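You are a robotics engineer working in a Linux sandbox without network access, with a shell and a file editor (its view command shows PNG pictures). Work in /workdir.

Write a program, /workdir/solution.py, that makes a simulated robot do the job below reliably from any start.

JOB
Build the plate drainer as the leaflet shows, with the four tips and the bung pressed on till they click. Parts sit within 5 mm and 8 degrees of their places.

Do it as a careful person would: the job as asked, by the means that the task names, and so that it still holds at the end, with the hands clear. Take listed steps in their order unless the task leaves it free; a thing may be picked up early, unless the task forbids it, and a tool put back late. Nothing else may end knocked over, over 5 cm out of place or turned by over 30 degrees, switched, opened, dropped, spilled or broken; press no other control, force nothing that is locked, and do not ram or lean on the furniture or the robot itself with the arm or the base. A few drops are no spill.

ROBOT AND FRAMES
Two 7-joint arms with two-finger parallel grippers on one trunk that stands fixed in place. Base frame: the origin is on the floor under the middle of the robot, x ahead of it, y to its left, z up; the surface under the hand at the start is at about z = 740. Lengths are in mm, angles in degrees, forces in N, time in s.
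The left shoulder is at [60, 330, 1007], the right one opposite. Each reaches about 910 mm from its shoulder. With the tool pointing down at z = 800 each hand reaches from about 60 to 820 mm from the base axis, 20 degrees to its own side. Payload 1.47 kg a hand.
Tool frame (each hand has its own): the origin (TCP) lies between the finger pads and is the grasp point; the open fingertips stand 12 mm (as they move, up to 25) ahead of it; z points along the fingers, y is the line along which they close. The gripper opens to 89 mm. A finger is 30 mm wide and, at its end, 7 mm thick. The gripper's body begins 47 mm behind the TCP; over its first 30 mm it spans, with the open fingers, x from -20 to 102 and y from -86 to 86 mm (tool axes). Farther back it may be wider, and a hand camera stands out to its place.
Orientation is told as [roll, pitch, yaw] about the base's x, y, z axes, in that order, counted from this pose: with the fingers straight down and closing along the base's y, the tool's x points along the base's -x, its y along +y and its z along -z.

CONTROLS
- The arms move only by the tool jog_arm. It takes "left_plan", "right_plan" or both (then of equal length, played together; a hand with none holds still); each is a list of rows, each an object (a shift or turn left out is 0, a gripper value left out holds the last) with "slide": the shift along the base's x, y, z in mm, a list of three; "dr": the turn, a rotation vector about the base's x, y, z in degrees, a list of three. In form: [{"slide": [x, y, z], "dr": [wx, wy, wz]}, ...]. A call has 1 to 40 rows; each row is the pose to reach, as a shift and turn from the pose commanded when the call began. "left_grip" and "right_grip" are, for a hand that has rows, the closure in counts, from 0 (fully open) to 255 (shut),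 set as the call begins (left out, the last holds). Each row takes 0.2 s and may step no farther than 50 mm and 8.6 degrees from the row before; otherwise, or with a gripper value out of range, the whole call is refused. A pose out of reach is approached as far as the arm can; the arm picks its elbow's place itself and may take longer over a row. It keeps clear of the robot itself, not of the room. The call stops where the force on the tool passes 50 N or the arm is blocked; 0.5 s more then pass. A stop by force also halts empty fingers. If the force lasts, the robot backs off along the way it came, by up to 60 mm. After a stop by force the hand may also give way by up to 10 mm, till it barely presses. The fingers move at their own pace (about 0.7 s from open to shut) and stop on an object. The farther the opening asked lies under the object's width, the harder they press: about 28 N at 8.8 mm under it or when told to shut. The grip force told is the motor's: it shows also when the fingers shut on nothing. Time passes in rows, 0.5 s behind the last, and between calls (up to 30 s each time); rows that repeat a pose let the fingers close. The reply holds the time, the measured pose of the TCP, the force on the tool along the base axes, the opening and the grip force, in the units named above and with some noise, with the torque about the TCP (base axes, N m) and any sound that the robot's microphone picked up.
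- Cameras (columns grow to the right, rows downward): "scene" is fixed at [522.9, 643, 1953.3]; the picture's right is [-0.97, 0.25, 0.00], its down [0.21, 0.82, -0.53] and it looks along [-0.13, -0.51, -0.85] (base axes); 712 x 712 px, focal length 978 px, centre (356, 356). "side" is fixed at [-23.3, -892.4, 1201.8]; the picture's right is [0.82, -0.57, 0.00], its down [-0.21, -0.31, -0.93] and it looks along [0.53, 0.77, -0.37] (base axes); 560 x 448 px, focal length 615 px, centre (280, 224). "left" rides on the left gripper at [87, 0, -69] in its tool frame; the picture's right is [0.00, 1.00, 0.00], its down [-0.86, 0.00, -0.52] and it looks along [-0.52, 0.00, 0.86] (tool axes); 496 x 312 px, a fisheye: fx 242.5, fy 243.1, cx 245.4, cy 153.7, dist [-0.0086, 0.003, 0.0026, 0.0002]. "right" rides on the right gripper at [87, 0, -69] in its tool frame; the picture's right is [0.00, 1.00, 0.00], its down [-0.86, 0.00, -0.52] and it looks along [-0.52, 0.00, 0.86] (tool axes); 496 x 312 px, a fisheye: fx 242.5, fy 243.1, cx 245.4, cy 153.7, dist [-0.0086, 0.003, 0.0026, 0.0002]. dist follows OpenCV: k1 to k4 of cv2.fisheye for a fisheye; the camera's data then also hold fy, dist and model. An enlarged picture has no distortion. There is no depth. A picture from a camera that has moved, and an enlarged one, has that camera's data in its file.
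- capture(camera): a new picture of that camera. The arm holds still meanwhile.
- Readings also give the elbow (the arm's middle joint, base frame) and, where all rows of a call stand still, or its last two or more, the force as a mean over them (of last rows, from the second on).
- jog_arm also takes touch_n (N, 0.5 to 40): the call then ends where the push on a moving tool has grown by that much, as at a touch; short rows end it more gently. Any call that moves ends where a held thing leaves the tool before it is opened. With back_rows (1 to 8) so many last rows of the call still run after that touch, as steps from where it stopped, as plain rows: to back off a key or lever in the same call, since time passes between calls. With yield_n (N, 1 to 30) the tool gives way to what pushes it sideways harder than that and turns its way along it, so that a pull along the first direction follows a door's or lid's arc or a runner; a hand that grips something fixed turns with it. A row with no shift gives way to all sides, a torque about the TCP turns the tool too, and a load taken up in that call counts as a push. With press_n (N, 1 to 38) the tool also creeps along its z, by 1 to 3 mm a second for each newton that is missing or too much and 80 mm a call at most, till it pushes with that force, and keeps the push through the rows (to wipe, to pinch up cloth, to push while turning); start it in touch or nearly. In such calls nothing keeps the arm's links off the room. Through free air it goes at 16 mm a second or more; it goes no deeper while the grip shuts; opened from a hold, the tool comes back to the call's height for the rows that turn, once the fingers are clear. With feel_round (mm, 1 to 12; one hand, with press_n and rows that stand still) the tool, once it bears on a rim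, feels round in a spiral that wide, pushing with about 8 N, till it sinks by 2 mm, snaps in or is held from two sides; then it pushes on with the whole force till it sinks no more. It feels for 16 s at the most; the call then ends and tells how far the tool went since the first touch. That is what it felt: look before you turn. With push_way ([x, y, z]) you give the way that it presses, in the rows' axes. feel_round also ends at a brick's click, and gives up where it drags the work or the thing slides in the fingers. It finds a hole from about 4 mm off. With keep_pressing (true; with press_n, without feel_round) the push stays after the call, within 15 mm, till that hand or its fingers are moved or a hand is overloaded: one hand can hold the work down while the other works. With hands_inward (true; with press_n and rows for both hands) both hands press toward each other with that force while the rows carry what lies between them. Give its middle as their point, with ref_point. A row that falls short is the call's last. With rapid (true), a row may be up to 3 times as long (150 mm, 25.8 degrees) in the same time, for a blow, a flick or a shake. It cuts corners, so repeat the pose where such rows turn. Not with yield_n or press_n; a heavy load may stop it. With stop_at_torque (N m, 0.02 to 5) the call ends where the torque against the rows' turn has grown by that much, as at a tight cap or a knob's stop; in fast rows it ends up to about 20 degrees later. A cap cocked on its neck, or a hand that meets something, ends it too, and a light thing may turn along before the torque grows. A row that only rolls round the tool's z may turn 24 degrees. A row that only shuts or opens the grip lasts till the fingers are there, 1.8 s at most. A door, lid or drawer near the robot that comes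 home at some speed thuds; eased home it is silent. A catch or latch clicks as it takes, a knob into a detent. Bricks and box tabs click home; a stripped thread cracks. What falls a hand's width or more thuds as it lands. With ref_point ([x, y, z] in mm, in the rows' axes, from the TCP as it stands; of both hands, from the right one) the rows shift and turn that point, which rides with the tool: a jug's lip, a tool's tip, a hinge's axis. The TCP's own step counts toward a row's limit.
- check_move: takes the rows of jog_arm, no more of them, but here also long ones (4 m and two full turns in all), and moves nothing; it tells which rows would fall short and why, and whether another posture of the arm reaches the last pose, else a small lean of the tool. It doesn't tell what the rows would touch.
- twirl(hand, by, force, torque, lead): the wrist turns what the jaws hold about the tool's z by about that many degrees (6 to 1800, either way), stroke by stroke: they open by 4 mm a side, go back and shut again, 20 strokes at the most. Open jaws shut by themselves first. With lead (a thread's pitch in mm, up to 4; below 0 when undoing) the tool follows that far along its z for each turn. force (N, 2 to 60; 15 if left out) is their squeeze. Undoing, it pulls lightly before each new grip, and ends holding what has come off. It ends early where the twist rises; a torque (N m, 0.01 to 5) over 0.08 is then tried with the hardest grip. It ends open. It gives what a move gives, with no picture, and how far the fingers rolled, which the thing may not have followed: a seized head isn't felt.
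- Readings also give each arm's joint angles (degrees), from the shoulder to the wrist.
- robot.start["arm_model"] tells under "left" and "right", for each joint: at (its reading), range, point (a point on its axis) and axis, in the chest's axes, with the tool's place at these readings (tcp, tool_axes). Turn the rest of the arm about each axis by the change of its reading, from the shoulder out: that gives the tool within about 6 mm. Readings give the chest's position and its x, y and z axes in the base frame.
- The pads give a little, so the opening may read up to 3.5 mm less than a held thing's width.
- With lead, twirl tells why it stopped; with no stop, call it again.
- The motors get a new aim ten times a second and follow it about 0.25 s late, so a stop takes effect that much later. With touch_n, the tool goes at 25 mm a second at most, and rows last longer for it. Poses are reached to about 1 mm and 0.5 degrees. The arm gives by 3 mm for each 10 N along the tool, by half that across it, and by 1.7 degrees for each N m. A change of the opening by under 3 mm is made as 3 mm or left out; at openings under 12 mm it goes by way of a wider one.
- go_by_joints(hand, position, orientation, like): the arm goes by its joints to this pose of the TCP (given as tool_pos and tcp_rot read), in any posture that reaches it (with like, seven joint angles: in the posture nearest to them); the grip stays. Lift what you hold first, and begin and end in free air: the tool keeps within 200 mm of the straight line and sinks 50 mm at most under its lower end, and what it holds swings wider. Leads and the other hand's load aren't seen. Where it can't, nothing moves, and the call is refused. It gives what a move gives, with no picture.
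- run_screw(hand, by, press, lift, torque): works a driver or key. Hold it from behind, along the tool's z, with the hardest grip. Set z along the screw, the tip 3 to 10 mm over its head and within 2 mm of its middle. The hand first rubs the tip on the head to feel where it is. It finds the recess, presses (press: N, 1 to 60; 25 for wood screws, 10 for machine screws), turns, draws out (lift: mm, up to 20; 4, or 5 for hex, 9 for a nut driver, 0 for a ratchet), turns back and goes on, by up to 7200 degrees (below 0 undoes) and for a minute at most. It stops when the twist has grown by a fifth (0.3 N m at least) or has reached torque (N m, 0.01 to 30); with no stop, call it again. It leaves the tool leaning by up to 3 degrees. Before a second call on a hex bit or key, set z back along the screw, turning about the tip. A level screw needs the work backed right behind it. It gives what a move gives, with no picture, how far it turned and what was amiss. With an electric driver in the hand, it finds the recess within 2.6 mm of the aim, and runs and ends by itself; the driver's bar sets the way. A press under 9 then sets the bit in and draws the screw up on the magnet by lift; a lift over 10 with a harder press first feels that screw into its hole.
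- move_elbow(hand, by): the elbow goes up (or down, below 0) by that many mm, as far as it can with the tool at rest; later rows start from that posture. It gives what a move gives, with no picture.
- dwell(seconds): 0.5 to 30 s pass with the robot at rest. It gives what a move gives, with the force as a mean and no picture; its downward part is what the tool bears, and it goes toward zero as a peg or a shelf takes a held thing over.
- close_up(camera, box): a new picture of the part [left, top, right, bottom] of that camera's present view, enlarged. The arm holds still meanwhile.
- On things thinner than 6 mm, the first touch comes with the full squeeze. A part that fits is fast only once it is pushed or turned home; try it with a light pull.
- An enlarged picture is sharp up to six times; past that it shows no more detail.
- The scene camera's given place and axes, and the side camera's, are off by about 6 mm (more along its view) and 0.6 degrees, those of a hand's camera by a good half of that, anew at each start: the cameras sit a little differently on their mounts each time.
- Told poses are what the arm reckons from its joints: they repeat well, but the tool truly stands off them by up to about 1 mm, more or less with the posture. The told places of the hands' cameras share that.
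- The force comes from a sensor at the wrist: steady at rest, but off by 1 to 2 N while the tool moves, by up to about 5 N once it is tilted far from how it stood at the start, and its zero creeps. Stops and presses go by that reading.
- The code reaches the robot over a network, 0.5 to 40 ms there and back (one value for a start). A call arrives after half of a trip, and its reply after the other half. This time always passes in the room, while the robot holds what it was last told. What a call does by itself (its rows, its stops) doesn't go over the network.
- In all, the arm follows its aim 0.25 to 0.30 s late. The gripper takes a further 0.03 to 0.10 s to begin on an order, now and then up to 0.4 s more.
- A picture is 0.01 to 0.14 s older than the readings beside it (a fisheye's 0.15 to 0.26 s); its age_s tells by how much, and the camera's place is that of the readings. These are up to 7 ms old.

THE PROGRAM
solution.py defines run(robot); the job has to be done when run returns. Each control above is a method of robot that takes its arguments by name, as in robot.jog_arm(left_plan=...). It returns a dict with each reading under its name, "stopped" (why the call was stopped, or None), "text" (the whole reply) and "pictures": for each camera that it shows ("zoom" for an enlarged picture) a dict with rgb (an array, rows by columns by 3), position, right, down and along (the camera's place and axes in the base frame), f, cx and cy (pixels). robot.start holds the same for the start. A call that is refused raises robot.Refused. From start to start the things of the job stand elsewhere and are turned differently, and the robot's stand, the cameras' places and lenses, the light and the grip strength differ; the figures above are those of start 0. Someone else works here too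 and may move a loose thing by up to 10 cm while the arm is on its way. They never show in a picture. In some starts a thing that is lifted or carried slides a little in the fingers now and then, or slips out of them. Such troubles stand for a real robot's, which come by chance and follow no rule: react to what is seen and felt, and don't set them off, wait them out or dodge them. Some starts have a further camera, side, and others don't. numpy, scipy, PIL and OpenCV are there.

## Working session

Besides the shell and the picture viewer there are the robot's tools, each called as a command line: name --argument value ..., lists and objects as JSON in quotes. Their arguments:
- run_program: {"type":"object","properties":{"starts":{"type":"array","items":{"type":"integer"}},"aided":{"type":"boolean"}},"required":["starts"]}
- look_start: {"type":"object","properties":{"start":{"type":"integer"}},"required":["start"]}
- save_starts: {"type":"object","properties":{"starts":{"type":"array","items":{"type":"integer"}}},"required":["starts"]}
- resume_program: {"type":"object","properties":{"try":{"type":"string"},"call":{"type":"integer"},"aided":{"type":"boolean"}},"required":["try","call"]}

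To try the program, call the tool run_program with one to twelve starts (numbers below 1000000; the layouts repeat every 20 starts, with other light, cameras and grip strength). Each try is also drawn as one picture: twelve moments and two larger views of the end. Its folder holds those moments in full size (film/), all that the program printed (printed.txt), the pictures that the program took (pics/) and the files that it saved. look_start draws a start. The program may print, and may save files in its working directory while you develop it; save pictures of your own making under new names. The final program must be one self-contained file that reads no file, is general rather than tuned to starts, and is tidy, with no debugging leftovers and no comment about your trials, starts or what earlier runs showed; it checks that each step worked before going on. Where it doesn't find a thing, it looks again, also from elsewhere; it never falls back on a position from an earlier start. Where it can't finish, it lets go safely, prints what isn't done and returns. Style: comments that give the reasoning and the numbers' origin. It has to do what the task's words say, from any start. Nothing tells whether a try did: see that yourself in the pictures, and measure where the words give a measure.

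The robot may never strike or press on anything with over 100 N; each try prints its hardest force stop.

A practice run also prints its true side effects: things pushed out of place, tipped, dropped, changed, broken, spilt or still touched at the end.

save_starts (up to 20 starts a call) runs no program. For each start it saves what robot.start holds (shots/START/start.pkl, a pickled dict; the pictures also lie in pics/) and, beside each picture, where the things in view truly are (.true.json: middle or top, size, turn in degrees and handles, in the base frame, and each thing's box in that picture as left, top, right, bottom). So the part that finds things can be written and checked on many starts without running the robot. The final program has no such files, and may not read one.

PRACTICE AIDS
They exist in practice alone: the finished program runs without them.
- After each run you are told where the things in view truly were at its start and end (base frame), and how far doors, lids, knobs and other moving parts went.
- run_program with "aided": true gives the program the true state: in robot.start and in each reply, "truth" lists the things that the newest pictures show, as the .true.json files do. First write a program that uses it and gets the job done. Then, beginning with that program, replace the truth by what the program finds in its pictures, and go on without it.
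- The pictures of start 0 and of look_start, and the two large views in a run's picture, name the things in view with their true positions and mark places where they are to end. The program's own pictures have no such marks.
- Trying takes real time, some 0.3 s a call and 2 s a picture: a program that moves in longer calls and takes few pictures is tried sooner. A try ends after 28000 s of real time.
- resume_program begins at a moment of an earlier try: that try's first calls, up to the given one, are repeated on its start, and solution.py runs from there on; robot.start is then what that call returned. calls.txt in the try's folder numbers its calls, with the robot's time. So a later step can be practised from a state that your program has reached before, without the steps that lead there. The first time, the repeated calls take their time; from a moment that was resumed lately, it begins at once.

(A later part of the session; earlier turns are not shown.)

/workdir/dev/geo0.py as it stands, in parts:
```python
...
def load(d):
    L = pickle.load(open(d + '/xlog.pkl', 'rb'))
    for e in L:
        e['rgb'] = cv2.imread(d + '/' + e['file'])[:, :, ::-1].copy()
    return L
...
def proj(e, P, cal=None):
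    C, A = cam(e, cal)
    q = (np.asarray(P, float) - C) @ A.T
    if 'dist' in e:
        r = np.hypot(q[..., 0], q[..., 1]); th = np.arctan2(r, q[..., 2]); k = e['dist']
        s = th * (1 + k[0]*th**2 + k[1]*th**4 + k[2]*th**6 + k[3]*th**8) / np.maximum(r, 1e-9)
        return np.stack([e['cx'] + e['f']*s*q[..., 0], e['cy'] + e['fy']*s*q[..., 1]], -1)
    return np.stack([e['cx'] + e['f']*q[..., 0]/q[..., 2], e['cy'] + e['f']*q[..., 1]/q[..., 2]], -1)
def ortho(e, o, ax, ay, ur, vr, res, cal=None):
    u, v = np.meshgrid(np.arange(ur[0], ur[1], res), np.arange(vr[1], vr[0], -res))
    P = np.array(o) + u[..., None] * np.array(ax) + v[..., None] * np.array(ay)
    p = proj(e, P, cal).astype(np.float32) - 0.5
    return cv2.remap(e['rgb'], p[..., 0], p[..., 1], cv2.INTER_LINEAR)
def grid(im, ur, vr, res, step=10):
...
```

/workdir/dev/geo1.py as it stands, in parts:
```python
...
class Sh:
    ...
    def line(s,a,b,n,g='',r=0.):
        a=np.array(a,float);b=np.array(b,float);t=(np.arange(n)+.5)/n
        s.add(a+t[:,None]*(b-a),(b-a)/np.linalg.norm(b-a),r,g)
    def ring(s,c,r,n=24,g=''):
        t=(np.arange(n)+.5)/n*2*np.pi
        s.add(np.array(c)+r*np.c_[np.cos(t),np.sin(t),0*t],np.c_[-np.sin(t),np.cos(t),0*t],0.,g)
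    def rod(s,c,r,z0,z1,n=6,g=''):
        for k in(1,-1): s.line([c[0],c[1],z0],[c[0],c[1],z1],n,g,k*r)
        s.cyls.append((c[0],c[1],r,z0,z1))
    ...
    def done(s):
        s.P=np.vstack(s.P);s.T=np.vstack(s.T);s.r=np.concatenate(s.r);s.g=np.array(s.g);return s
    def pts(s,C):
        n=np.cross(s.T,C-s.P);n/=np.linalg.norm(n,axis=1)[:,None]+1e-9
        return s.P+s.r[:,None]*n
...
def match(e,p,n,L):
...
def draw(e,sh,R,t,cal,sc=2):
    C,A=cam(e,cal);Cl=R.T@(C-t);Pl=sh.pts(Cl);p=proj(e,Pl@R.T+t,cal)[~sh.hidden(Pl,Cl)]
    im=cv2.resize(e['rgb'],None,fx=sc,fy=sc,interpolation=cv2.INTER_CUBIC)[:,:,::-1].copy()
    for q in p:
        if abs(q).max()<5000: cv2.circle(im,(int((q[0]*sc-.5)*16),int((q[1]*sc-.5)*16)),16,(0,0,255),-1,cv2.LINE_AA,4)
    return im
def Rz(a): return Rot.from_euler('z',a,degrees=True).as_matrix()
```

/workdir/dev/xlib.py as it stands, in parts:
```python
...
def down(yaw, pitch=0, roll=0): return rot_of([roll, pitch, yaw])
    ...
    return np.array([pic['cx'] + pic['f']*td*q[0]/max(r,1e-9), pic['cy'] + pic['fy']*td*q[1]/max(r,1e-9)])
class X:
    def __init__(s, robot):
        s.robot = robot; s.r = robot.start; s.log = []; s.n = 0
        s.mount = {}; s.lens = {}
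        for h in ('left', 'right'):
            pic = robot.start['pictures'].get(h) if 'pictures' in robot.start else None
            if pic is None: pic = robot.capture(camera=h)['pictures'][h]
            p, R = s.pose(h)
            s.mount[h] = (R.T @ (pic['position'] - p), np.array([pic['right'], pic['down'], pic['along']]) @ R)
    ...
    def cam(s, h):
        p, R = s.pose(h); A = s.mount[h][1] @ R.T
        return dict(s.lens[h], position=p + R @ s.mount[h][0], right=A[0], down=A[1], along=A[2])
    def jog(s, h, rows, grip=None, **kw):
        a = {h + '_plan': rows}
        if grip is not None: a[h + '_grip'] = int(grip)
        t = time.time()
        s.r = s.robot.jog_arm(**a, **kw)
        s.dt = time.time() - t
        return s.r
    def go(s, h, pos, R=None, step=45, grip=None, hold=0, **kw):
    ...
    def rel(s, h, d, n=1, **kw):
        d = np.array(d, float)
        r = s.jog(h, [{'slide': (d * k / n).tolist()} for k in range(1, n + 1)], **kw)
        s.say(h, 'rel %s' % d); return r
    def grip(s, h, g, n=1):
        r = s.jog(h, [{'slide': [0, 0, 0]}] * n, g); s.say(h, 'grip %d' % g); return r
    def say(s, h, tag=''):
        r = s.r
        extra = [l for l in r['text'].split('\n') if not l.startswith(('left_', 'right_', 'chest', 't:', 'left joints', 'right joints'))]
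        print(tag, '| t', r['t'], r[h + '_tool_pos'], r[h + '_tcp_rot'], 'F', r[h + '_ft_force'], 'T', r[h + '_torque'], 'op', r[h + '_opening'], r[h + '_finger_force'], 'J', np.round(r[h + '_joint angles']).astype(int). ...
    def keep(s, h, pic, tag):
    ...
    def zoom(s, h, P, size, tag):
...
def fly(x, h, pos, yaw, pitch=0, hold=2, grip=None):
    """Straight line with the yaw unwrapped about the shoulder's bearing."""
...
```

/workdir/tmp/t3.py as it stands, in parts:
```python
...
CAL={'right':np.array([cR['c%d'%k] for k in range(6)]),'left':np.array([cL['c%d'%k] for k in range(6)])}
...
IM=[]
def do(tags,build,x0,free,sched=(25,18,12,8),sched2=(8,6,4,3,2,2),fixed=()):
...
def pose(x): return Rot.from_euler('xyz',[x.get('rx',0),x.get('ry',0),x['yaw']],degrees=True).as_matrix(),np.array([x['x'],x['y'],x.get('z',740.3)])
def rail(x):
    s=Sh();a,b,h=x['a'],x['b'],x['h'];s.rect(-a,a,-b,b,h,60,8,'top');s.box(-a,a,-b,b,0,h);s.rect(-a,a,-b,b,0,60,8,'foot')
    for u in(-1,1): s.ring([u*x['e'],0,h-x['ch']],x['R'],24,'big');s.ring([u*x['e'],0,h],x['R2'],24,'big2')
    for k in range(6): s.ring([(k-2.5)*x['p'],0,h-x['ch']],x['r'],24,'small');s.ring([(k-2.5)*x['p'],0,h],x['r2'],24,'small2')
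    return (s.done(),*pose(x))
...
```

View /workdir/tmp/a.png

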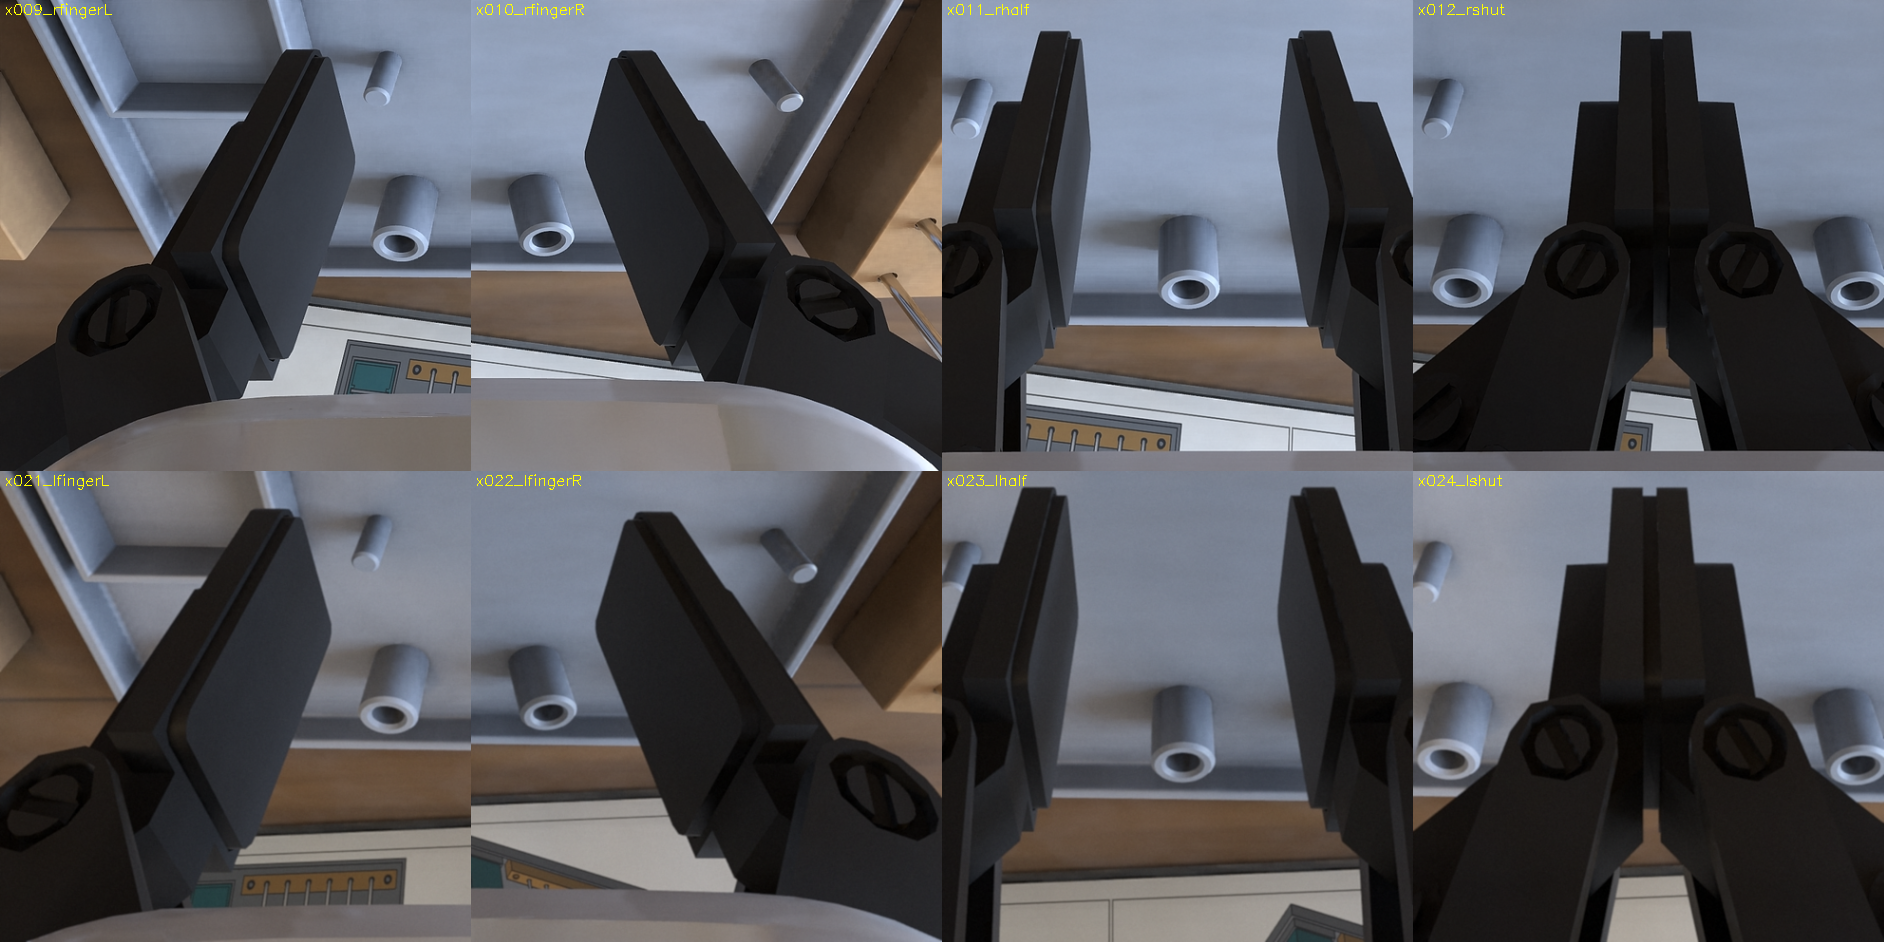

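```bash
cd /workdir; cat > tmp/t5.py <<'EOF'
import sys; sys.path.insert(0,'dev')
from basem import *
import copy
cal=pickle.load(open('tmp/cal5.pkl','rb'))
def mount(L,h):
    E=[e for e in L if e['hand'][0]==h]
    t=np.array([e['tool'][1].T@(e['position']-e['tool'][0]) for e in E])
    A=Rot.from_matrix([np.array([e['right'],e['down'],e['along']])@e['tool'][1] for e in E])
    return t.mean(0),A.mean().as_matrix(),t.std(0),(A*A.mean().inv()).as_rotvec(degrees=True).std(0)
def fingers(x,op):
    s=Sh();o=op/2+x['do'];zt=x['zt%d'%round(op/10)]
    for g in(1,-1):
        s.line([-10,g*o,zt-x['pa']],[10,g*o,zt-x['pa']],14,'padtip') if op>20 else 0
        s.line([-x['pw'],g*o,zt-30],[-x['pw'],g*o,zt-6],14,'padfar') if op>20 else 0
        s.line([x['w'],g*(o+x['th']),zt-(12 if op<50 else 16)],[x['w'],g*(o+x['th']),zt-5],10,'plate')
        s.line([x['w']-3,g*(o+2.6),zt-3],[x['w']-3,g*(o+x['th']-.8),zt-3],8,'tip',g*x['rc'])
        if op<50: s.line([x['rw'],g*(o+(9.5 if op<20 else 12)),zt-x['ra']],[x['rw'],g*(o+x['rt']-.6),zt-x['ra']],8,'ribtip')
        s.line([x['rw'],g*(o+x['rt']),zt-x['ra']-15],[x['rw'],g*(o+x['rt']),zt-x['ra']-1.5],10,'rib')
    return s.done()
ALL=[]
for st in(1,8,11):
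  L=load('runs/005_start%d'%st)
  for h in 'rl':
    t,A,ts,As=mount(L,h);print(st,h,t.round(2),Rot.from_matrix(A).as_euler('xyz',degrees=True).round(2),ts.round(2),As.round(2))
    for e in L:
        if e['tag'] in(h+'fingerL',h+'fingerR',h+'half',h+'shut'):
            e=dict(e,position=t,right=A[0],down=A[1],along=A[2],key='%d%s'%(st,h),cal=np.array([cal[st,h]['c%d'%k] for k in range(6)]));e.pop('tool');ALL.append(e)
pickle.dump(ALL,open('tmp/fing.pkl','wb'))
x=dict(do=0,zt9=13,zt4=25,zt0=25.5,pa=1,pw=14,w=15,th=7,rc=3,rw=6,rt=14.5,ra=4)
ims=[]
for e in ALL[:4]+ALL[12:16]:
    ims.append(draw(e,fingers(x,e['opening']),np.eye(3),np.zeros(3),e['cal'],1))
cv2.imwrite('tmp/a.png',np.vstack([np.hstack(ims[:4]),np.hstack(ims[4:])]))
EOF
python3 tmp/t5.py
```

```text
1 r [ 87.39   0.22 -68.64] [-2.000e-02  3.109e+01 -9.006e+01] [0.7  1.04 0.19] [0.04 0.02 0.03]
1 l [ 86.12   0.48 -68.92] [ 4.000e-02  3.115e+01 -9.001e+01] [0.65 1.16 0.06] [0.06 0.03 0.03]
8 r [ 86.04  -0.31 -68.6 ] [ 1.000e-02  3.113e+01 -9.003e+01] [0.74 0.82 0.24] [0.04 0.03 0.03]
8 l [ 87.01  -0.42 -68.96] [-2.000e-02  3.115e+01 -9.006e+01] [0.54 1.   0.08] [0.01 0.02 0.05]
11 r [ 87.     0.69 -68.58] [ 8.000e-02  3.116e+01 -8.998e+01] [0.62 0.97 0.18] [0.1  0.08 0.04]
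11 l [ 85.94  -0.1  -68.96] [ 1.000e-02  3.119e+01 -8.999e+01] [0.79 0.73 0.19] [0.05 0.09 0.07]
```

View /workdir/tmp/a.png

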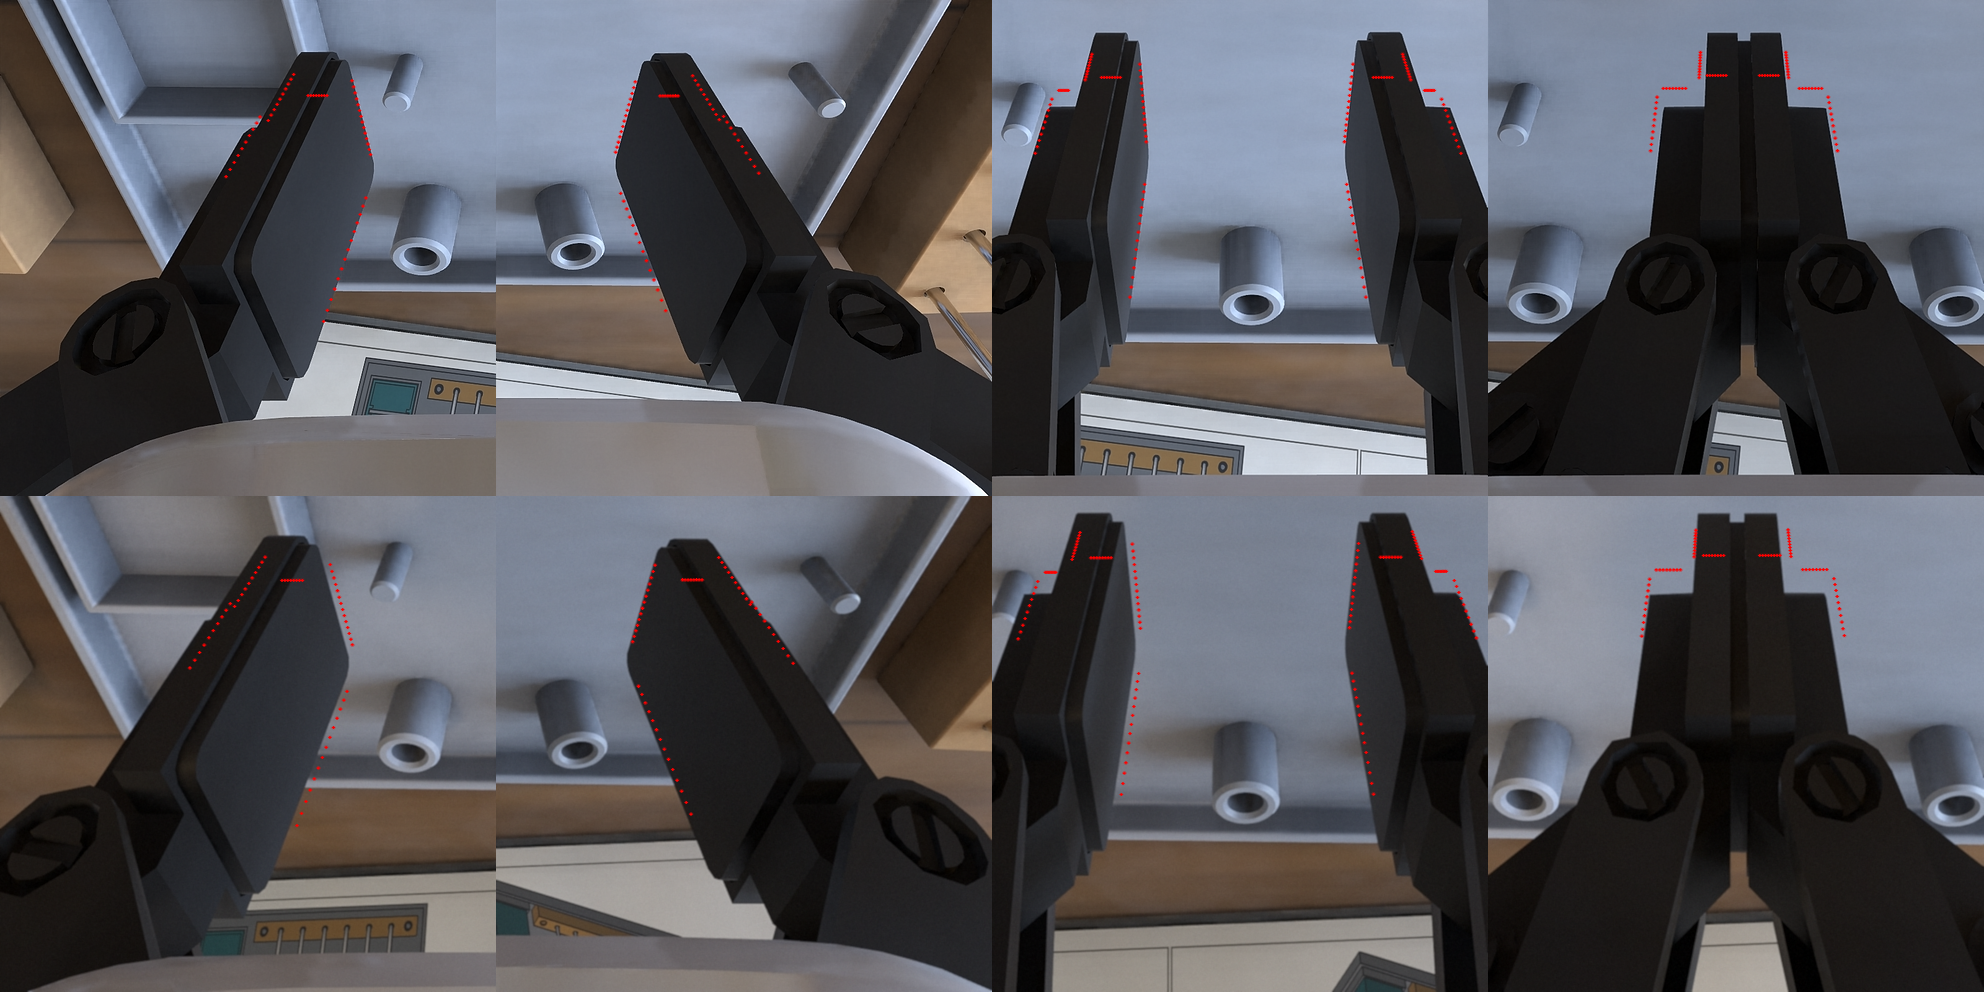

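```bash
cd /workdir; cat > tmp/t6.py <<'EOF'
import sys; sys.path.insert(0,'dev')
from basem import *
np.set_printoptions(suppress=True,precision=2,linewidth=150)
for d in('005_start1','005_start8','005_start11','004_start4'):
  L=pickle.load(open('runs/%s/xlog.pkl'%d,'rb'))
  for h in 'rl':
    E=[e for e in L if e['hand'][0]==h]
    A=np.vstack([np.c_[e['tool'][1],np.eye(3)] for e in E]);b=np.concatenate([e['position']-e['tool'][0] for e in E])
    lam=np.zeros((1,6));lam[0,5]=.3
    s=np.linalg.lstsq(np.vstack([A,lam]),np.r_[b,0],rcond=None)[0];r=(b-A@s).reshape(-1,3)
    print(d,h,s,r.std(0))
    if d=='004_start4' and h=='r':
        last=None
        for e,q in zip(E,r):
            if last is None or np.abs(e['tool'][0]-last).max()>1: print('   ',e['tag'],e['tool'][0],e['position']-e['tool'][0]-e['tool'][1]@[86.6,0,-68.8])
            last=e['tool'][0]
EOF
python3 tmp/t6.py
```

```text
005_start1 r [ 86.68  -0.02 -68.67  -0.82   1.19  -0.03] [0.14 0.09 0.19]
005_start1 l [ 86.66  -0.11 -68.9    0.15   1.53   0.01] [0.1  0.11 0.06]
005_start8 r [ 86.69  -0.19 -68.59   0.86  -0.93   0.02] [0.15 0.13 0.24]
005_start8 l [ 86.55   0.09 -68.99  -0.11  -1.32  -0.03] [0.08 0.1  0.08]
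005_start11 r [ 86.69   0.07 -68.56   0.22   1.32   0.02] [0.05 0.09 0.18]
005_start11 l [ 86.58  -0.1  -69.01   0.99   0.74  -0.05] [0.18 0.13 0.19]
004_start4 r [ 86.68  -0.08 -69.26   0.98  -0.54  -0.46] [0.15 0.13 0.14]
    Bv0 [477.9 -12.8 899.8] [ 0.98 -0.5   0.05]
    Bv1 [468.1 -22.6 900.1] [ 1.03 -0.5  -0.2 ]
    Bv2 [458.1 -13.7 899.9] [ 1.08 -0.31 -0.05]
    Bv3 [467.7 -13.  960.3] [ 0.93 -0.67  0.25]
    Bv4 [404.4  50.8 860. ] [ 0.84 -0.43 -0.13]
    Bv5 [426.2 -55.7 940.2] [ 0.65 -0.36 -0.17]
    railv0 [ 243.9 -120.1  879.7] [ 0.76 -0.4  -0.15]
    railv1 [264.2 -89.7 880. ] [ 0.98 -0.5   0.1 ]
    railv2 [ 233.7 -125.1  880. ] [ 0.93 -0.48  0.1 ]
    divv0 [ 359.6 -312.6  889.7] [ 0.9  -0.84 -0.1 ]
    divv1 [ 378.7 -283.4  889.9] [ 0.91 -0.5   0.  ]
    divv2 [ 349.1 -318.4  890.3] [ 1.49 -0.59 -0.1 ]
    prongv0 [ 452.6 -209.8  899.7] [ 0.58 -0.78 -0.15]
    prongv1 [ 471.8 -180.   900.4] [ 0.96 -0.6   0.  ]
    prongv2 [ 442.8 -215.2  899.7] [ 1.18 -0.48  0.25]
    holderv0 [ 661.3 -219.2  900.2] [ 0.72 -0.76 -0.05]
    holderv1 [ 680.3 -188.5  900.2] [ 0.81 -0.62  0.05]
    holderv2 [ 707.  -250.3  899.6] [ 0.74 -0.38  0.05]
004_start4 l [ 86.72  -0.01 -69.33   0.25  -1.05  -0.3 ] [0.2  0.1  0.12]
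```

```bash
cd /workdir; cat > tmp/t5.py <<'EOF'
import sys; sys.path.insert(0,'dev')
from basem import *
np.set_printoptions(suppress=True,precision=2,linewidth=150)
cal=pickle.load(open('tmp/cal5.pkl','rb'))
a=np.radians(31.15);A=np.array([[0,1,0],[-np.cos(a),0,-np.sin(a)],[-np.sin(a),0,np.cos(a)]]);t=np.array([86.65,0,-68.8])
def fingers(x,op):
    s=Sh();k=round(op/10);o=op/2+x['do%d'%k];zt=x['zt%d'%k]
    for g in(1,-1):
        s.line([-10,g*o,zt-x['pa']],[10,g*o,zt-x['pa']],14,'padtip') if op>20 else 0
        s.line([-x['pw'],g*o,zt-30],[-x['pw'],g*o,zt-6],14,'padfar') if op>20 else 0
        s.line([x['w'],g*(o+x['th']),zt-(11 if op<50 else 14)],[x['w'],g*(o+x['th']),zt-5],10,'plate')
        s.line([x['w']-3,g*(o+2.6),zt-3],[x['w']-3,g*(o+x['th']-.8),zt-3],8,'tip',-g*x['rc'] if x['sgn'] else g*x['rc'])
        if op<50: s.line([x['rw'],g*(o+(9.5 if op<20 else 11.5)),zt-x['ra']],[x['rw'],g*(o+x['rt']-.8),zt-x['ra']],8,'ribtip')
        s.line([x['rw'],g*(o+x['rt']),zt-x['ra']-15],[x['rw'],g*(o+x['rt']),zt-x['ra']-1.5],10,'rib')
    s=s.done()
    m=s.g=='tip';s.r[m]=np.abs(s.r[m])*np.sign(s.T[m,1])*x['sg']
    return s
ALL=[]
for st in(1,8,11):
  L=load('runs/005_start%d'%st)
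  for h in 'rl':
    for e in L:
        if e['tag'] in(h+'fingerL',h+'fingerR',h+'half',h+'shut'):
            e=dict(e,position=t,right=A[0],down=A[1],along=A[2],key='%d%s'%(st,h),cal=np.array([cal[st,h]['c%d'%k] for k in range(6)]));e.pop('tool');ALL.append(e)
x=dict(do0=0,do4=0,do9=0.3,zt9=13,zt4=25,zt0=25.5,pa=1,pw=14,w=15.5,th=7,rc=3,rw=6,rt=14,ra=7.5,sgn=0,sg=1)
s=fingers(x,0);m=s.g=='tip'
if s.pts(t)[m][0,2]<s.P[m][0,2]: x['sg']=-1
keys=[k for k in x if k[:2]!='sg'];K=sorted({e['key'] for e in ALL})
X0=np.r_[[x[k] for k in keys],np.zeros(6*len(K))];S=np.r_[np.ones(len(keys))*2,np.tile([.3,.3,.3,.04,.04,.04],len(K))];X=X0.copy()
S[keys.index('rc')]=.01
def un(X): return dict(x,**dict(zip(keys,X))),{k:X[len(keys)+6*i:len(keys)+6*i+6] for i,k in enumerate(K)}
def pr(X,e):
    y,c=un(X);cl=e['cal']+c[e['key']];s=fingers(y,e['opening']);P=s.pts(cam(e,cl)[0]);p=proj(e,P,cl);tt=proj(e,P+.1*s.T,cl)-p;tt/=np.linalg.norm(tt,axis=1)[:,None];return p,np.c_[-tt[:,1],tt[:,0]],s,cl
for Lr in(14,10,8,5,3,3):
    M=[]
    for e in ALL:
        p,n,s,_=pr(X,e);off,g=match(e,p,n,Lr);i=np.flatnonzero((g>8)&(p>3).all(1)&(p<493).all(1));M.append((i,(p+off[:,None]*n)[i],n[i],s.g[i]))
    res=lambda X:np.concatenate([((pr(X,e)[0][m[0]]-m[1])*m[2]).sum(1) for e,m in zip(ALL,M)])
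    r=res(X);J=np.array([(res(X+1e-3*np.eye(len(X))[k])-r)/1e-3 for k in range(len(X))]).T;dx=0*X
    for it in range(8):
        rr=r+J@dx;w=1/(1+(rr/max(Lr/4,.5))**2)/2;dx=-np.linalg.solve(J.T@(w[:,None]*J)+np.diag(1/S**2),J.T@(w*r)+(X-X0)/S**2)
    X=X+dx
y,c=un(X);print({k:round(float(v),2) for k,v in y.items()});print(*c.items(),sep='\n')
Gs=np.concatenate([m[3] for m in M]);print({str(g):round(float(np.median(abs(rr[Gs==g]))),2) for g in set(Gs)},[e['opening'] for e in ALL[:4]])
ims=[draw(e,fingers(y,e['opening']),np.eye(3),np.zeros(3),e['cal']+c[e['key']],.8) for e in ALL[:4]+ALL[12:16]]
cv2.imwrite('tmp/a.png',np.vstack([np.hstack(ims[:4]),np.hstack(ims[4:])]))
EOF
python3 tmp/t5.py
```

```text
{'do0': -0.92, 'do4': 0.26, 'do9': 0.53, 'zt9': 12.76, 'zt4': 25.05, 'zt0': 25.01, 'pa': 0.65, 'pw': 15.45, 'w': 15.45, 'th': 7.03, 'rc': 3.0, 'rw': 7.26, 'rt': 14.1, 'ra': 11.02, 'sgn': 0.0, 'sg': -1.0}
('11l', array([ 0.03, -0.05, -0.41,  0.  , -0.01,  0.01]))
('11r', array([-0.04,  0.23, -0.15,  0.01,  0.  , -0.11]))
('1l', array([ 0.25,  0.1 ,  0.01, -0.  , -0.01, -0.03]))
('1r', array([-0.05,  0.21, -0.42,  0.01,  0.01, -0.07]))
('8l', array([ 0.2 ,  0.24, -0.04,  0.01, -0.02,  0.04]))
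('8r', array([-0.1 , -0.73,  1.03, -0.04,  0.01,  0.13]))
{'ribtip': 0.36, 'rib': 0.26, 'padtip': 0.26, 'plate': 0.27, 'tip': 0.24, 'padfar': 0.38} [88.8, 88.8, 36.8, 0.0]
```

View /workdir/tmp/a.png

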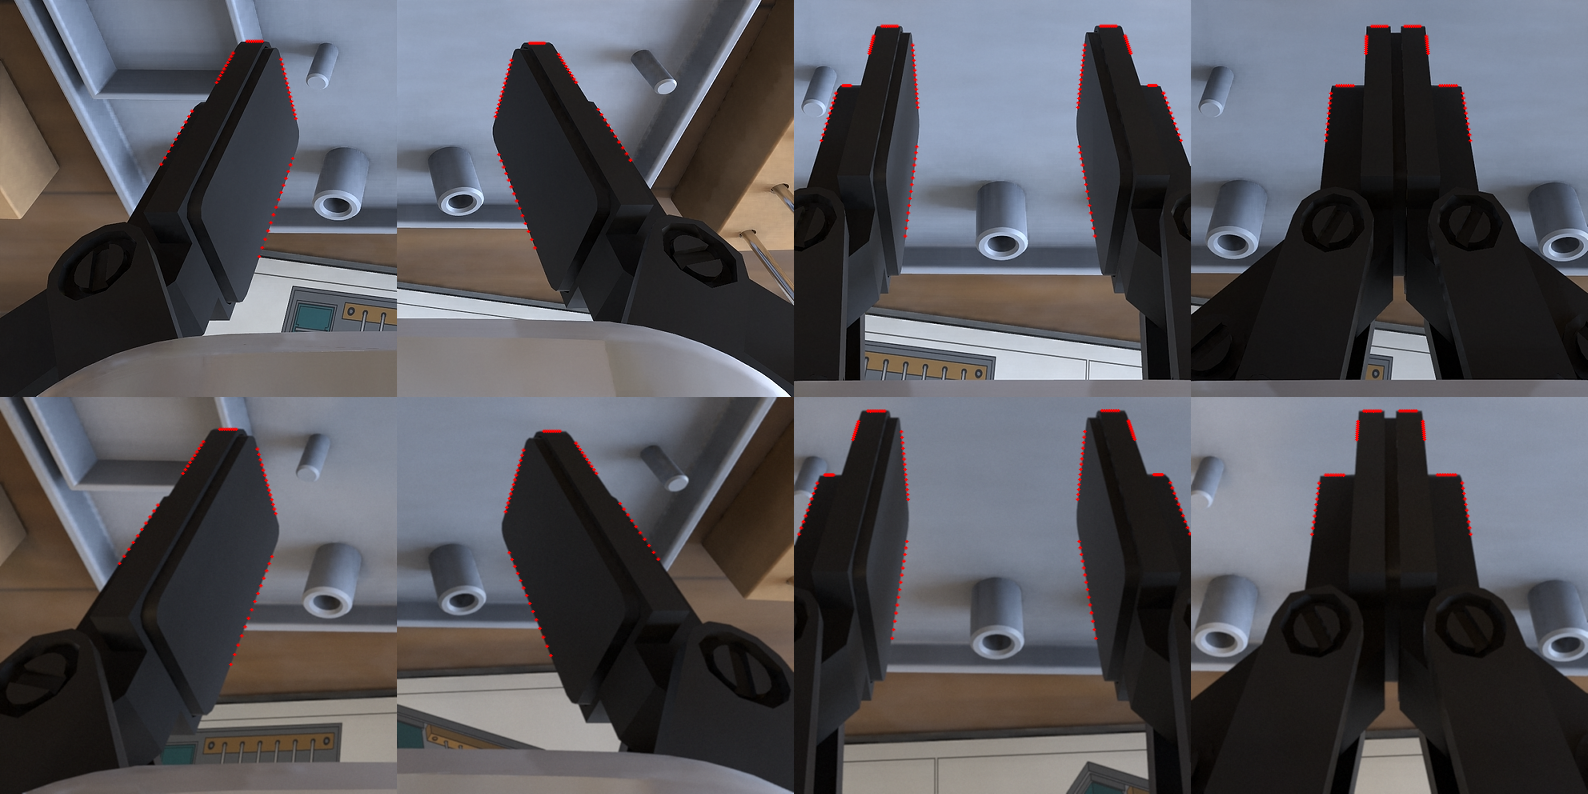

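```bash
cd /workdir; python3 - <<'EOF'
s=open('tmp/t3.py').read()
head=s[:s.index('def rail(x)')]
open('tmp/t7.py','w').write(head+'''
def ray(e,px,z):
    C,A=cam(e,CAL[e['hand']]);d=A.T@np.array([(px[0]-e['cx'])/e['f'],(px[1]-e['cy'])/e['f'],1]);return C+d*(z-C[2])/d[2]
T={e['tag']:e for e in L}
b=ray(T['bung1'],(297,184),763);print(b)
def bung(x):
    s=Sh();s.ring([0,0,x['H']],x['Rt'],32,'top');s.rod((0,0),x['R'],x['h']+x['c'],x['H']-x['c'],6,'head');s.ring([0,0,x['h']+x['c']],x['R'],32,'under');s.rod((0,0),x['r'],1,x['h'],5,'stem');s.ring([0,0,1],x['r'],24,'foot');s.ring([0,0,x['H']-x['c']],x['R'],32,'top2')
    return (s.done(),*pose(x))
do(['bung1','bung0','bung2','rail0','rail1','prong1','div2','div1'],bung,dict(x=b[0],y=b[1],yaw=0,H=23,Rt=10.5,R=11,h=10,c=.7,r=7),('x','y'),(14,10,8),(10,8,6,4,3,2),fixed=('yaw',))
b=ray(T['tip0'],(216,309),758);print(b)
def tip(x):
    s=Sh();s.ring([0,0,x['H']],x['rt'],24,'top');s.rod((0,0),x['R'],x['c'],x['h'],8,'side');s.ring([0,0,x['h']],x['R'],32,'sh');s.ring([0,0,x['c']],x['R'],32,'foot')
    s.cyls.append((0,0,x['rt']+1,x['h'],x['H']-1))
    return (s.done(),*pose(x))
do(['tip0','tip1','tip2','hoop0','hoop1'],tip,dict(x=b[0],y=b[1],yaw=0,H=19,rt=4,R=8,h=16,c=.5),('x','y'),(14,10,8),(10,8,6,4,3,2),fixed=('yaw',))
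print(ray(T['tip0'],(437,257),758))
R=Rz(106.09);ims=[]
for k in range(3):
    e=T['holder%d'%k]
    im=ortho(e,[681.12,-220.43,740.3+86.5-4],R[:,1],-R[:,0],(-55,55),(-35,35),.17,CAL['right']);im=(255*(im/255.)**.6).astype(np.uint8);ims.append(grid(im,(-55,55),(-35,35),.17,5)[:,:,::-1])
a=np.hstack(IM);b=np.hstack(ims);a=cv2.resize(a,(b.shape[1],a.shape[0]*b.shape[1]//a.shape[1]))
cv2.imwrite('tmp/a.png',np.vstack([a,b]))
''')
EOF
python3 tmp/t7.py
```

```text
[ 335.11237547 -208.67821679  763.        ]
===== ['bung1', 'bung0', 'bung2', 'rail0', 'rail1', 'prong1', 'div2', 'div1']
n 479 median |r| px 0.32
x=336.45(0.18), y=-211.30(0.19), H=21.21(0.23), Rt=11.31(0.07), R=12.02(0.04), h=7.98(0.29), c=1.00(0.15), r=8.02(0.24)
{'foot': (46, 0.51), 'head': (60, 0.16), 'top': (142, 0.46), 'top2': (145, 0.25), 'under': (86, 0.24)}
[326.57783366 229.4186732  758.        ]
===== ['tip0', 'tip1', 'tip2', 'hoop0', 'hoop1']
n 326 median |r| px 0.49
x=326.86(0.20), y=229.75(0.23), H=16.61(0.40), rt=4.21(0.06), R=8.09(0.06), h=13.55(0.40), c=-1.69(0.48)
{'foot': (63, 0.75), 'sh': (120, 0.34), 'side': (47, 1.63), 'top': (96, 0.21)}
[314.72468115 273.01346811 758.        ]
```

View /workdir/tmp/a.png

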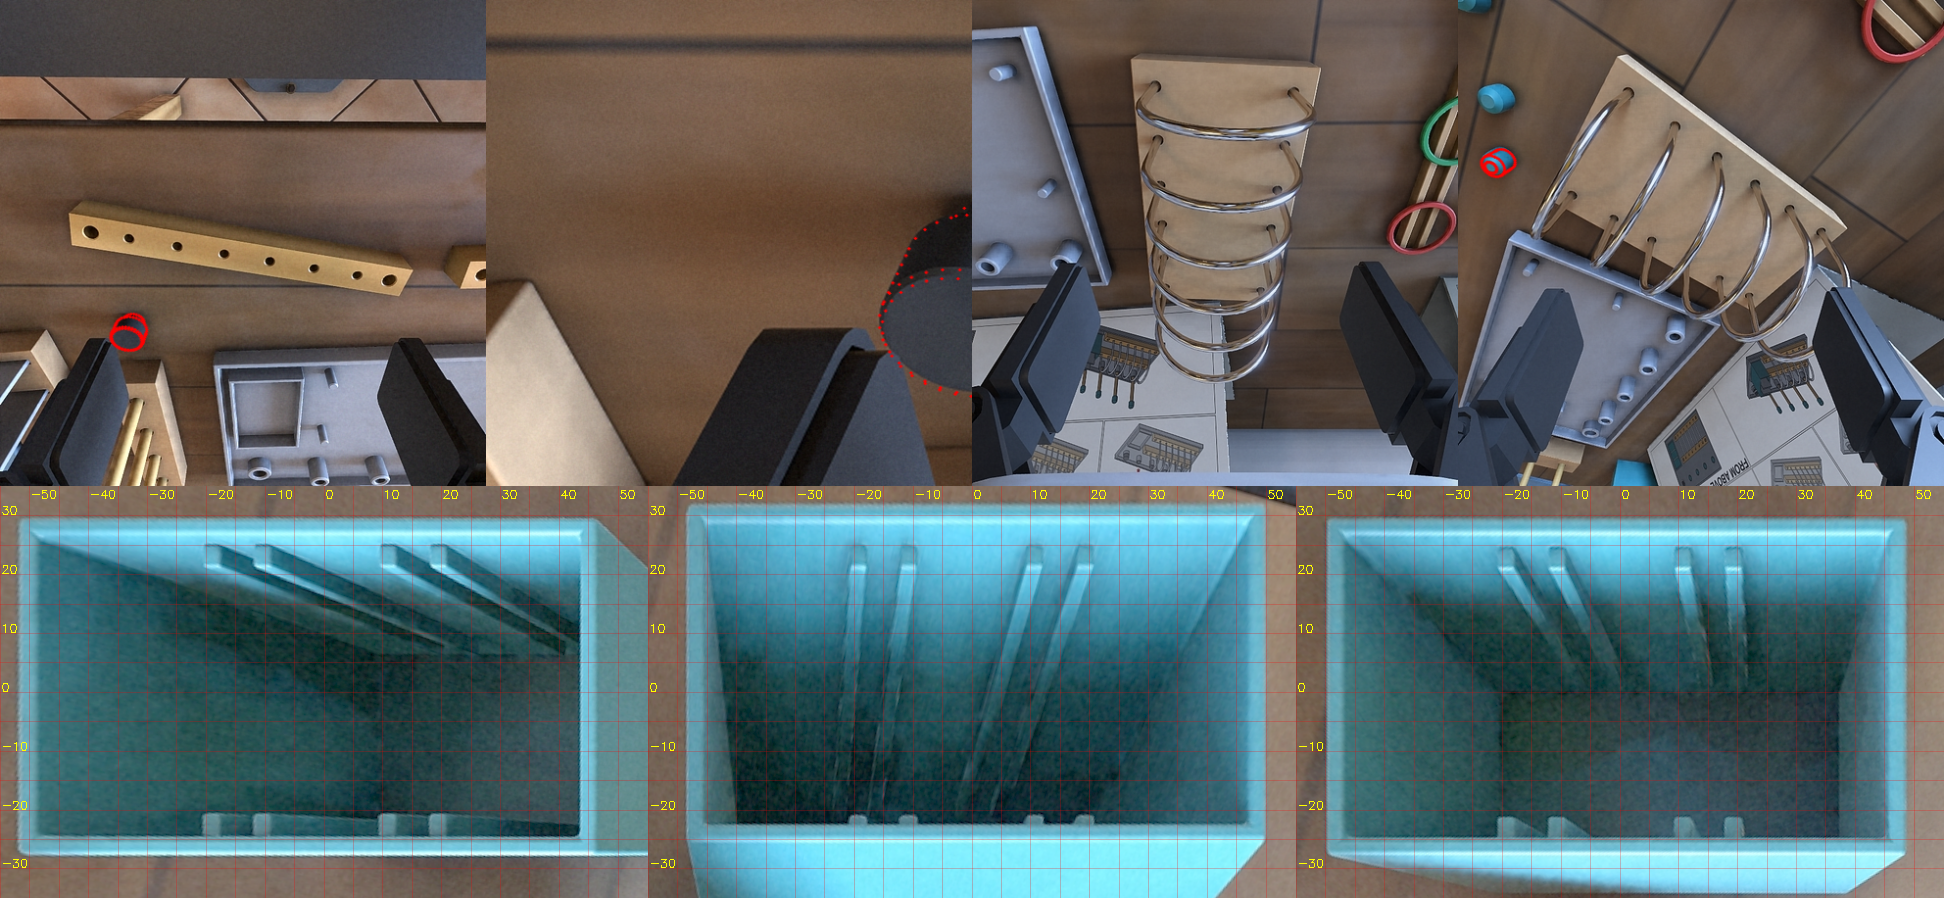

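```bash
cd /workdir; python3 - <<'EOF'
s=open('dev/xlib.py').read()
s=s.replace("        print(tag, '| t'","        LOG(tag, '| t'")
s=s.replace("class X:","def LOG(*a):\n    with open('log.txt','a') as f: print(*a,file=f)\nclass X:")
s=s.replace("'J', np.round(r[h + '_joint angles']).astype(int).tolist(), r['stopped'] or '', extra or '', '(%.1fs)' % getattr(s, 'dt', 0))","[l[:150] for l in extra] or '')")
open('dev/xlib.py','w').write(s)
EOF
cat > dev/e4.py <<'EOF'
def Rz(a): return Rot.from_euler('z', a, degrees=True).as_matrix()
BASE = {'right': np.array([468.1, 17.0, 740]), 'left': np.array([467.3, 16.4, 740])}; BY = -87.5
def inb(h, u, v, z): return BASE[h] + Rz(BY) @ [u, v, z]
def cnt(mm): return int(np.clip(round((89.3 - mm) / 89.3 * 255), 0, 255))
def fine(x, h, pos, yaw, ref=25):
    R = down(yaw)
    for i in range(5):
        p, Rc = x.pose(h); e = (np.array(pos) + R[:, 2] * ref) - (p + Rc[:, 2] * ref)
        if np.hypot(*e[:2]) < .4 and abs(e[2]) < .8: return
        x.go(h, pos, R, hold=1)
def pick(x, h, xy, z, yaw, op, lift=120, over=930):
    fly(x, h, [*xy, over], yaw, grip=cnt(op))
    fly(x, h, [*xy, z + 30], yaw); fine(x, h, [*xy, z + 30], yaw)
    x.rel(h, [0, 0, -30], 3, touch_n=5); x.grip(h, 255, 2)
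    x.rel(h, [0, 0, 30], 4); x.rel(h, [0, 0, lift - 30], 4)
def put(x, h, P, yaw, depth, ref, tag, op, over=960, force=6):
    fly(x, h, [*P[:2], over], yaw); fly(x, h, P + [0, 0, 4], yaw); fine(x, h, P + [0, 0, 4], yaw, ref)
    x.zoom(h, P + [0, 0, -ref / 2 - 10], 130, tag); x.zoom('scene', P + [0, 0, -ref + 20], 160, tag + 's')
    x.rel(h, [0, 0, -depth - 8], 12, touch_n=force)
    if op:
        x.grip(h, cnt(op), 2); x.rel(h, [0, 0, 40], 3); x.rel(h, [0, 0, 60], 2)
def run(robot):
    x = X(robot)
    LOG(list(robot.close_up(camera='right', box=[100, 100, 200, 200])))
    fly(x, 'left', [330, 520, 1020], 60)
    h = 'right'
    pick(x, h, [263.5, -120.4], 778.5, -100.5, 36)
    put(x, h, inb(h, -38, 2, 23 + 38.5), BY, 17, 38, 'rail', 32)
    pick(x, h, [273, 136], 778.5, -88, 36)
    put(x, h, inb(h, -38, -82, 23 + 38.5), BY, 17, 38, 'rail', 32)
    fly(x, h, [400, -430, 1020], -60)
    h = 'left'
    for k, depth in ((0, 12), (1, 20), (2, 30)):
        c = np.array([473.6, 284.4, 0]) + Rz(-3.2) @ [(k - 2.5) * 34, 0, 0]
        z = 851 - depth + 25.5
        pick(x, h, c[:2], z, 86.8, 18, over=950)
        x.zoom('scene', np.r_[c[:2], z + 70], 160, 'hoopheld')
        put(x, h, inb(h, -38 + (2.5 - k) * 30, -40, 28 + z - 744), BY + 270, 18, z - 744, 'hoop', 16, over=1010)
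    x.zoom('scene', inb(h, 0, 0, 30), 350, 'all')
    fly(x, 'left', [330, 520, 1020], 60)
    h = 'right'
    pick(x, h, [335.5, -210.8], 740 + 12 + 25.5, -90, 40)
    put(x, h, inb(h, 124.2, 68.1, 18 + 37.5), -20, 10, 37, 'bung', 0, force=5)
    x.jog(h, [{'slide': [0, 0, 0]}] * 10, press_n=15); x.say(h, 'press15')
    x.jog(h, [{'slide': [0, 0, 0]}] * 10, press_n=30); x.say(h, 'press30')
    x.zoom(h, inb(h, 124, 68, 20), 60, 'bungin')
    x.grip(h, cnt(36), 2); x.rel(h, [0, 0, 150], 4)
    for k in (0, 1):
        c = np.array([471.7, -210.8, 0]) + Rz(-87.7) @ [0, (k - 1.5) * 44, 0]
        z = 858 - 35 + 25.5
        pick(x, h, c[:2], z, -87.7, 24, over=950)
        put(x, h, inb(h, 59.7 - 64 * k, 68, 29 + z - 744), -60, 22, z - 744, 'prong', 22, over=1010)
    fly(x, h, [400, -430, 1020], -60)
    h = 'left'
    pick(x, h, [326.6, 230.8], 740 + 5 + 25.5, 87, 30)
    put(x, h, inb(h, -4.3, 68, 6 + 114 + 30.5), 60, 10, 30, 'tip', 0, force=5)
    x.jog(h, [{'slide': [0, 0, 0]}] * 10, press_n=15); x.say(h, 'press15')
    x.jog(h, [{'slide': [0, 0, 0]}] * 10, press_n=30); x.say(h, 'press30')
    x.grip(h, cnt(30), 2); x.rel(h, [0, 0, 60], 4)
    x.zoom('scene', inb(h, 0, 0, 30), 350, 'all')
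    fly(x, 'left', [330, 520, 1020], 60)
    h = 'right'
    pick(x, h, [680.1, -219.9], 828 - 18 + 22.5, -163.9, 72, lift=140)
    put(x, h, inb(h, 116.3, -36, 19 + 92.5), BY - 90, 13, 92, 'holder', 68, over=1000)
    for k in (0, 1):
        c = np.array([378.9, -313.4, 0]) + Rz(-83.5) @ [0, (k - .5) * 36, 0]
        z = 846 - 13 + 25.5
        pick(x, h, c[:2], z, -83.5, 18, over=950, lift=130)
        put(x, h, inb(h, 116.3, -36 + (k - .5) * 30, 6 + 88 + z - 744), BY, 86, z - 744, 'div', 14, over=1010)
    x.zoom('scene', inb(h, 0, 0, 30), 350, 'all')
EOF
cat dev/xlib.py dev/e4.py > solution.py
```

```text
(no output)
```

run_program --starts '[4]'

```text
start 4: the program ran to its end; ended at 321 s after 232 calls; force stops 0; side effects: none; picture: runs/006_start4/film.png
truly, at the start (base frame, mm): drip base middle [468.0, 17.0, 754.0], turned -87.0 degrees; hoop rail middle [273.0, 136.0, 751.0], turned -88.0 degrees; hoop rail middle [264.0, -120.0, 751.0], turned -100.0 degrees; plate hoop middle [389.0, 289.0, 798.0], turned -3.0 degrees; plate hoop middle [423.0, 287.0, 798.0], turned -3.0 degrees; plate hoop middle [457.0, 285.0, 798.0], turned -3.0 degrees; plate hoop middle [491.0, 284.0, 798.0], turned -3.0 degrees; plate hoop middle [525.0, 282.0, 798.0], turned -3.0 degrees; plate hoop middle [559.0, 280.0, 798.0], turned -3.0 degrees; glass prong middle [406.0, -213.0, 801.0], turned -88.0 degrees; glass prong middle [450.0, -211.0, 801.0], turned -88.0 degrees; glass prong middle [494.0, -209.0, 801.0], turned -88.0 degrees; glass prong middle [538.0, -207.0, 801.0], turned -88.0 degrees; cutlery holder middle [681.0, -219.0, 784.0], turned 106.0 degrees; cutlery divider middle [361.0, -315.0, 795.0], turned -83.0 degrees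; cutlery divider middle [397.0, -311.0, 795.0], turned -83.0 degrees
truly, at the end (base frame, mm): drip base middle [468.0, 17.0, 754.0], turned -87.0 degrees; hoop rail middle [385.0, 52.0, 758.0], turned -87.0 degrees; hoop rail middle [469.0, 55.0, 758.0], turned -87.0 degrees; plate hoop middle [430.0, -22.0, 801.0], turned 93.0 degrees; plate hoop middle [429.0, 9.0, 801.0], turned 93.0 degrees; plate hoop middle [428.0, 38.0, 801.0], turned 93.0 degrees; plate hoop middle [491.0, 284.0, 798.0], turned -3.0 degrees; plate hoop middle [525.0, 282.0, 798.0], turned -3.0 degrees; plate hoop middle [559.0, 280.0, 798.0], turned -3.0 degrees; glass prong middle [539.0, -39.0, 804.0], turned -59.0 degrees; glass prong middle [536.0, 25.0, 804.0], turned -63.0 degrees; glass prong middle [493.0, -209.0, 801.0], turned -88.0 degrees; glass prong middle [537.0, -207.0, 801.0], turned -88.0 degrees; cutlery holder middle [633.0, -299.0, 784.0], turned 106.0 degrees; cutlery divider middle [422.0, -101.0, 798.0], turned -88.0 degrees; cutlery divider middle [492.0, -95.0, 764.0], turned -89.0 degrees
```

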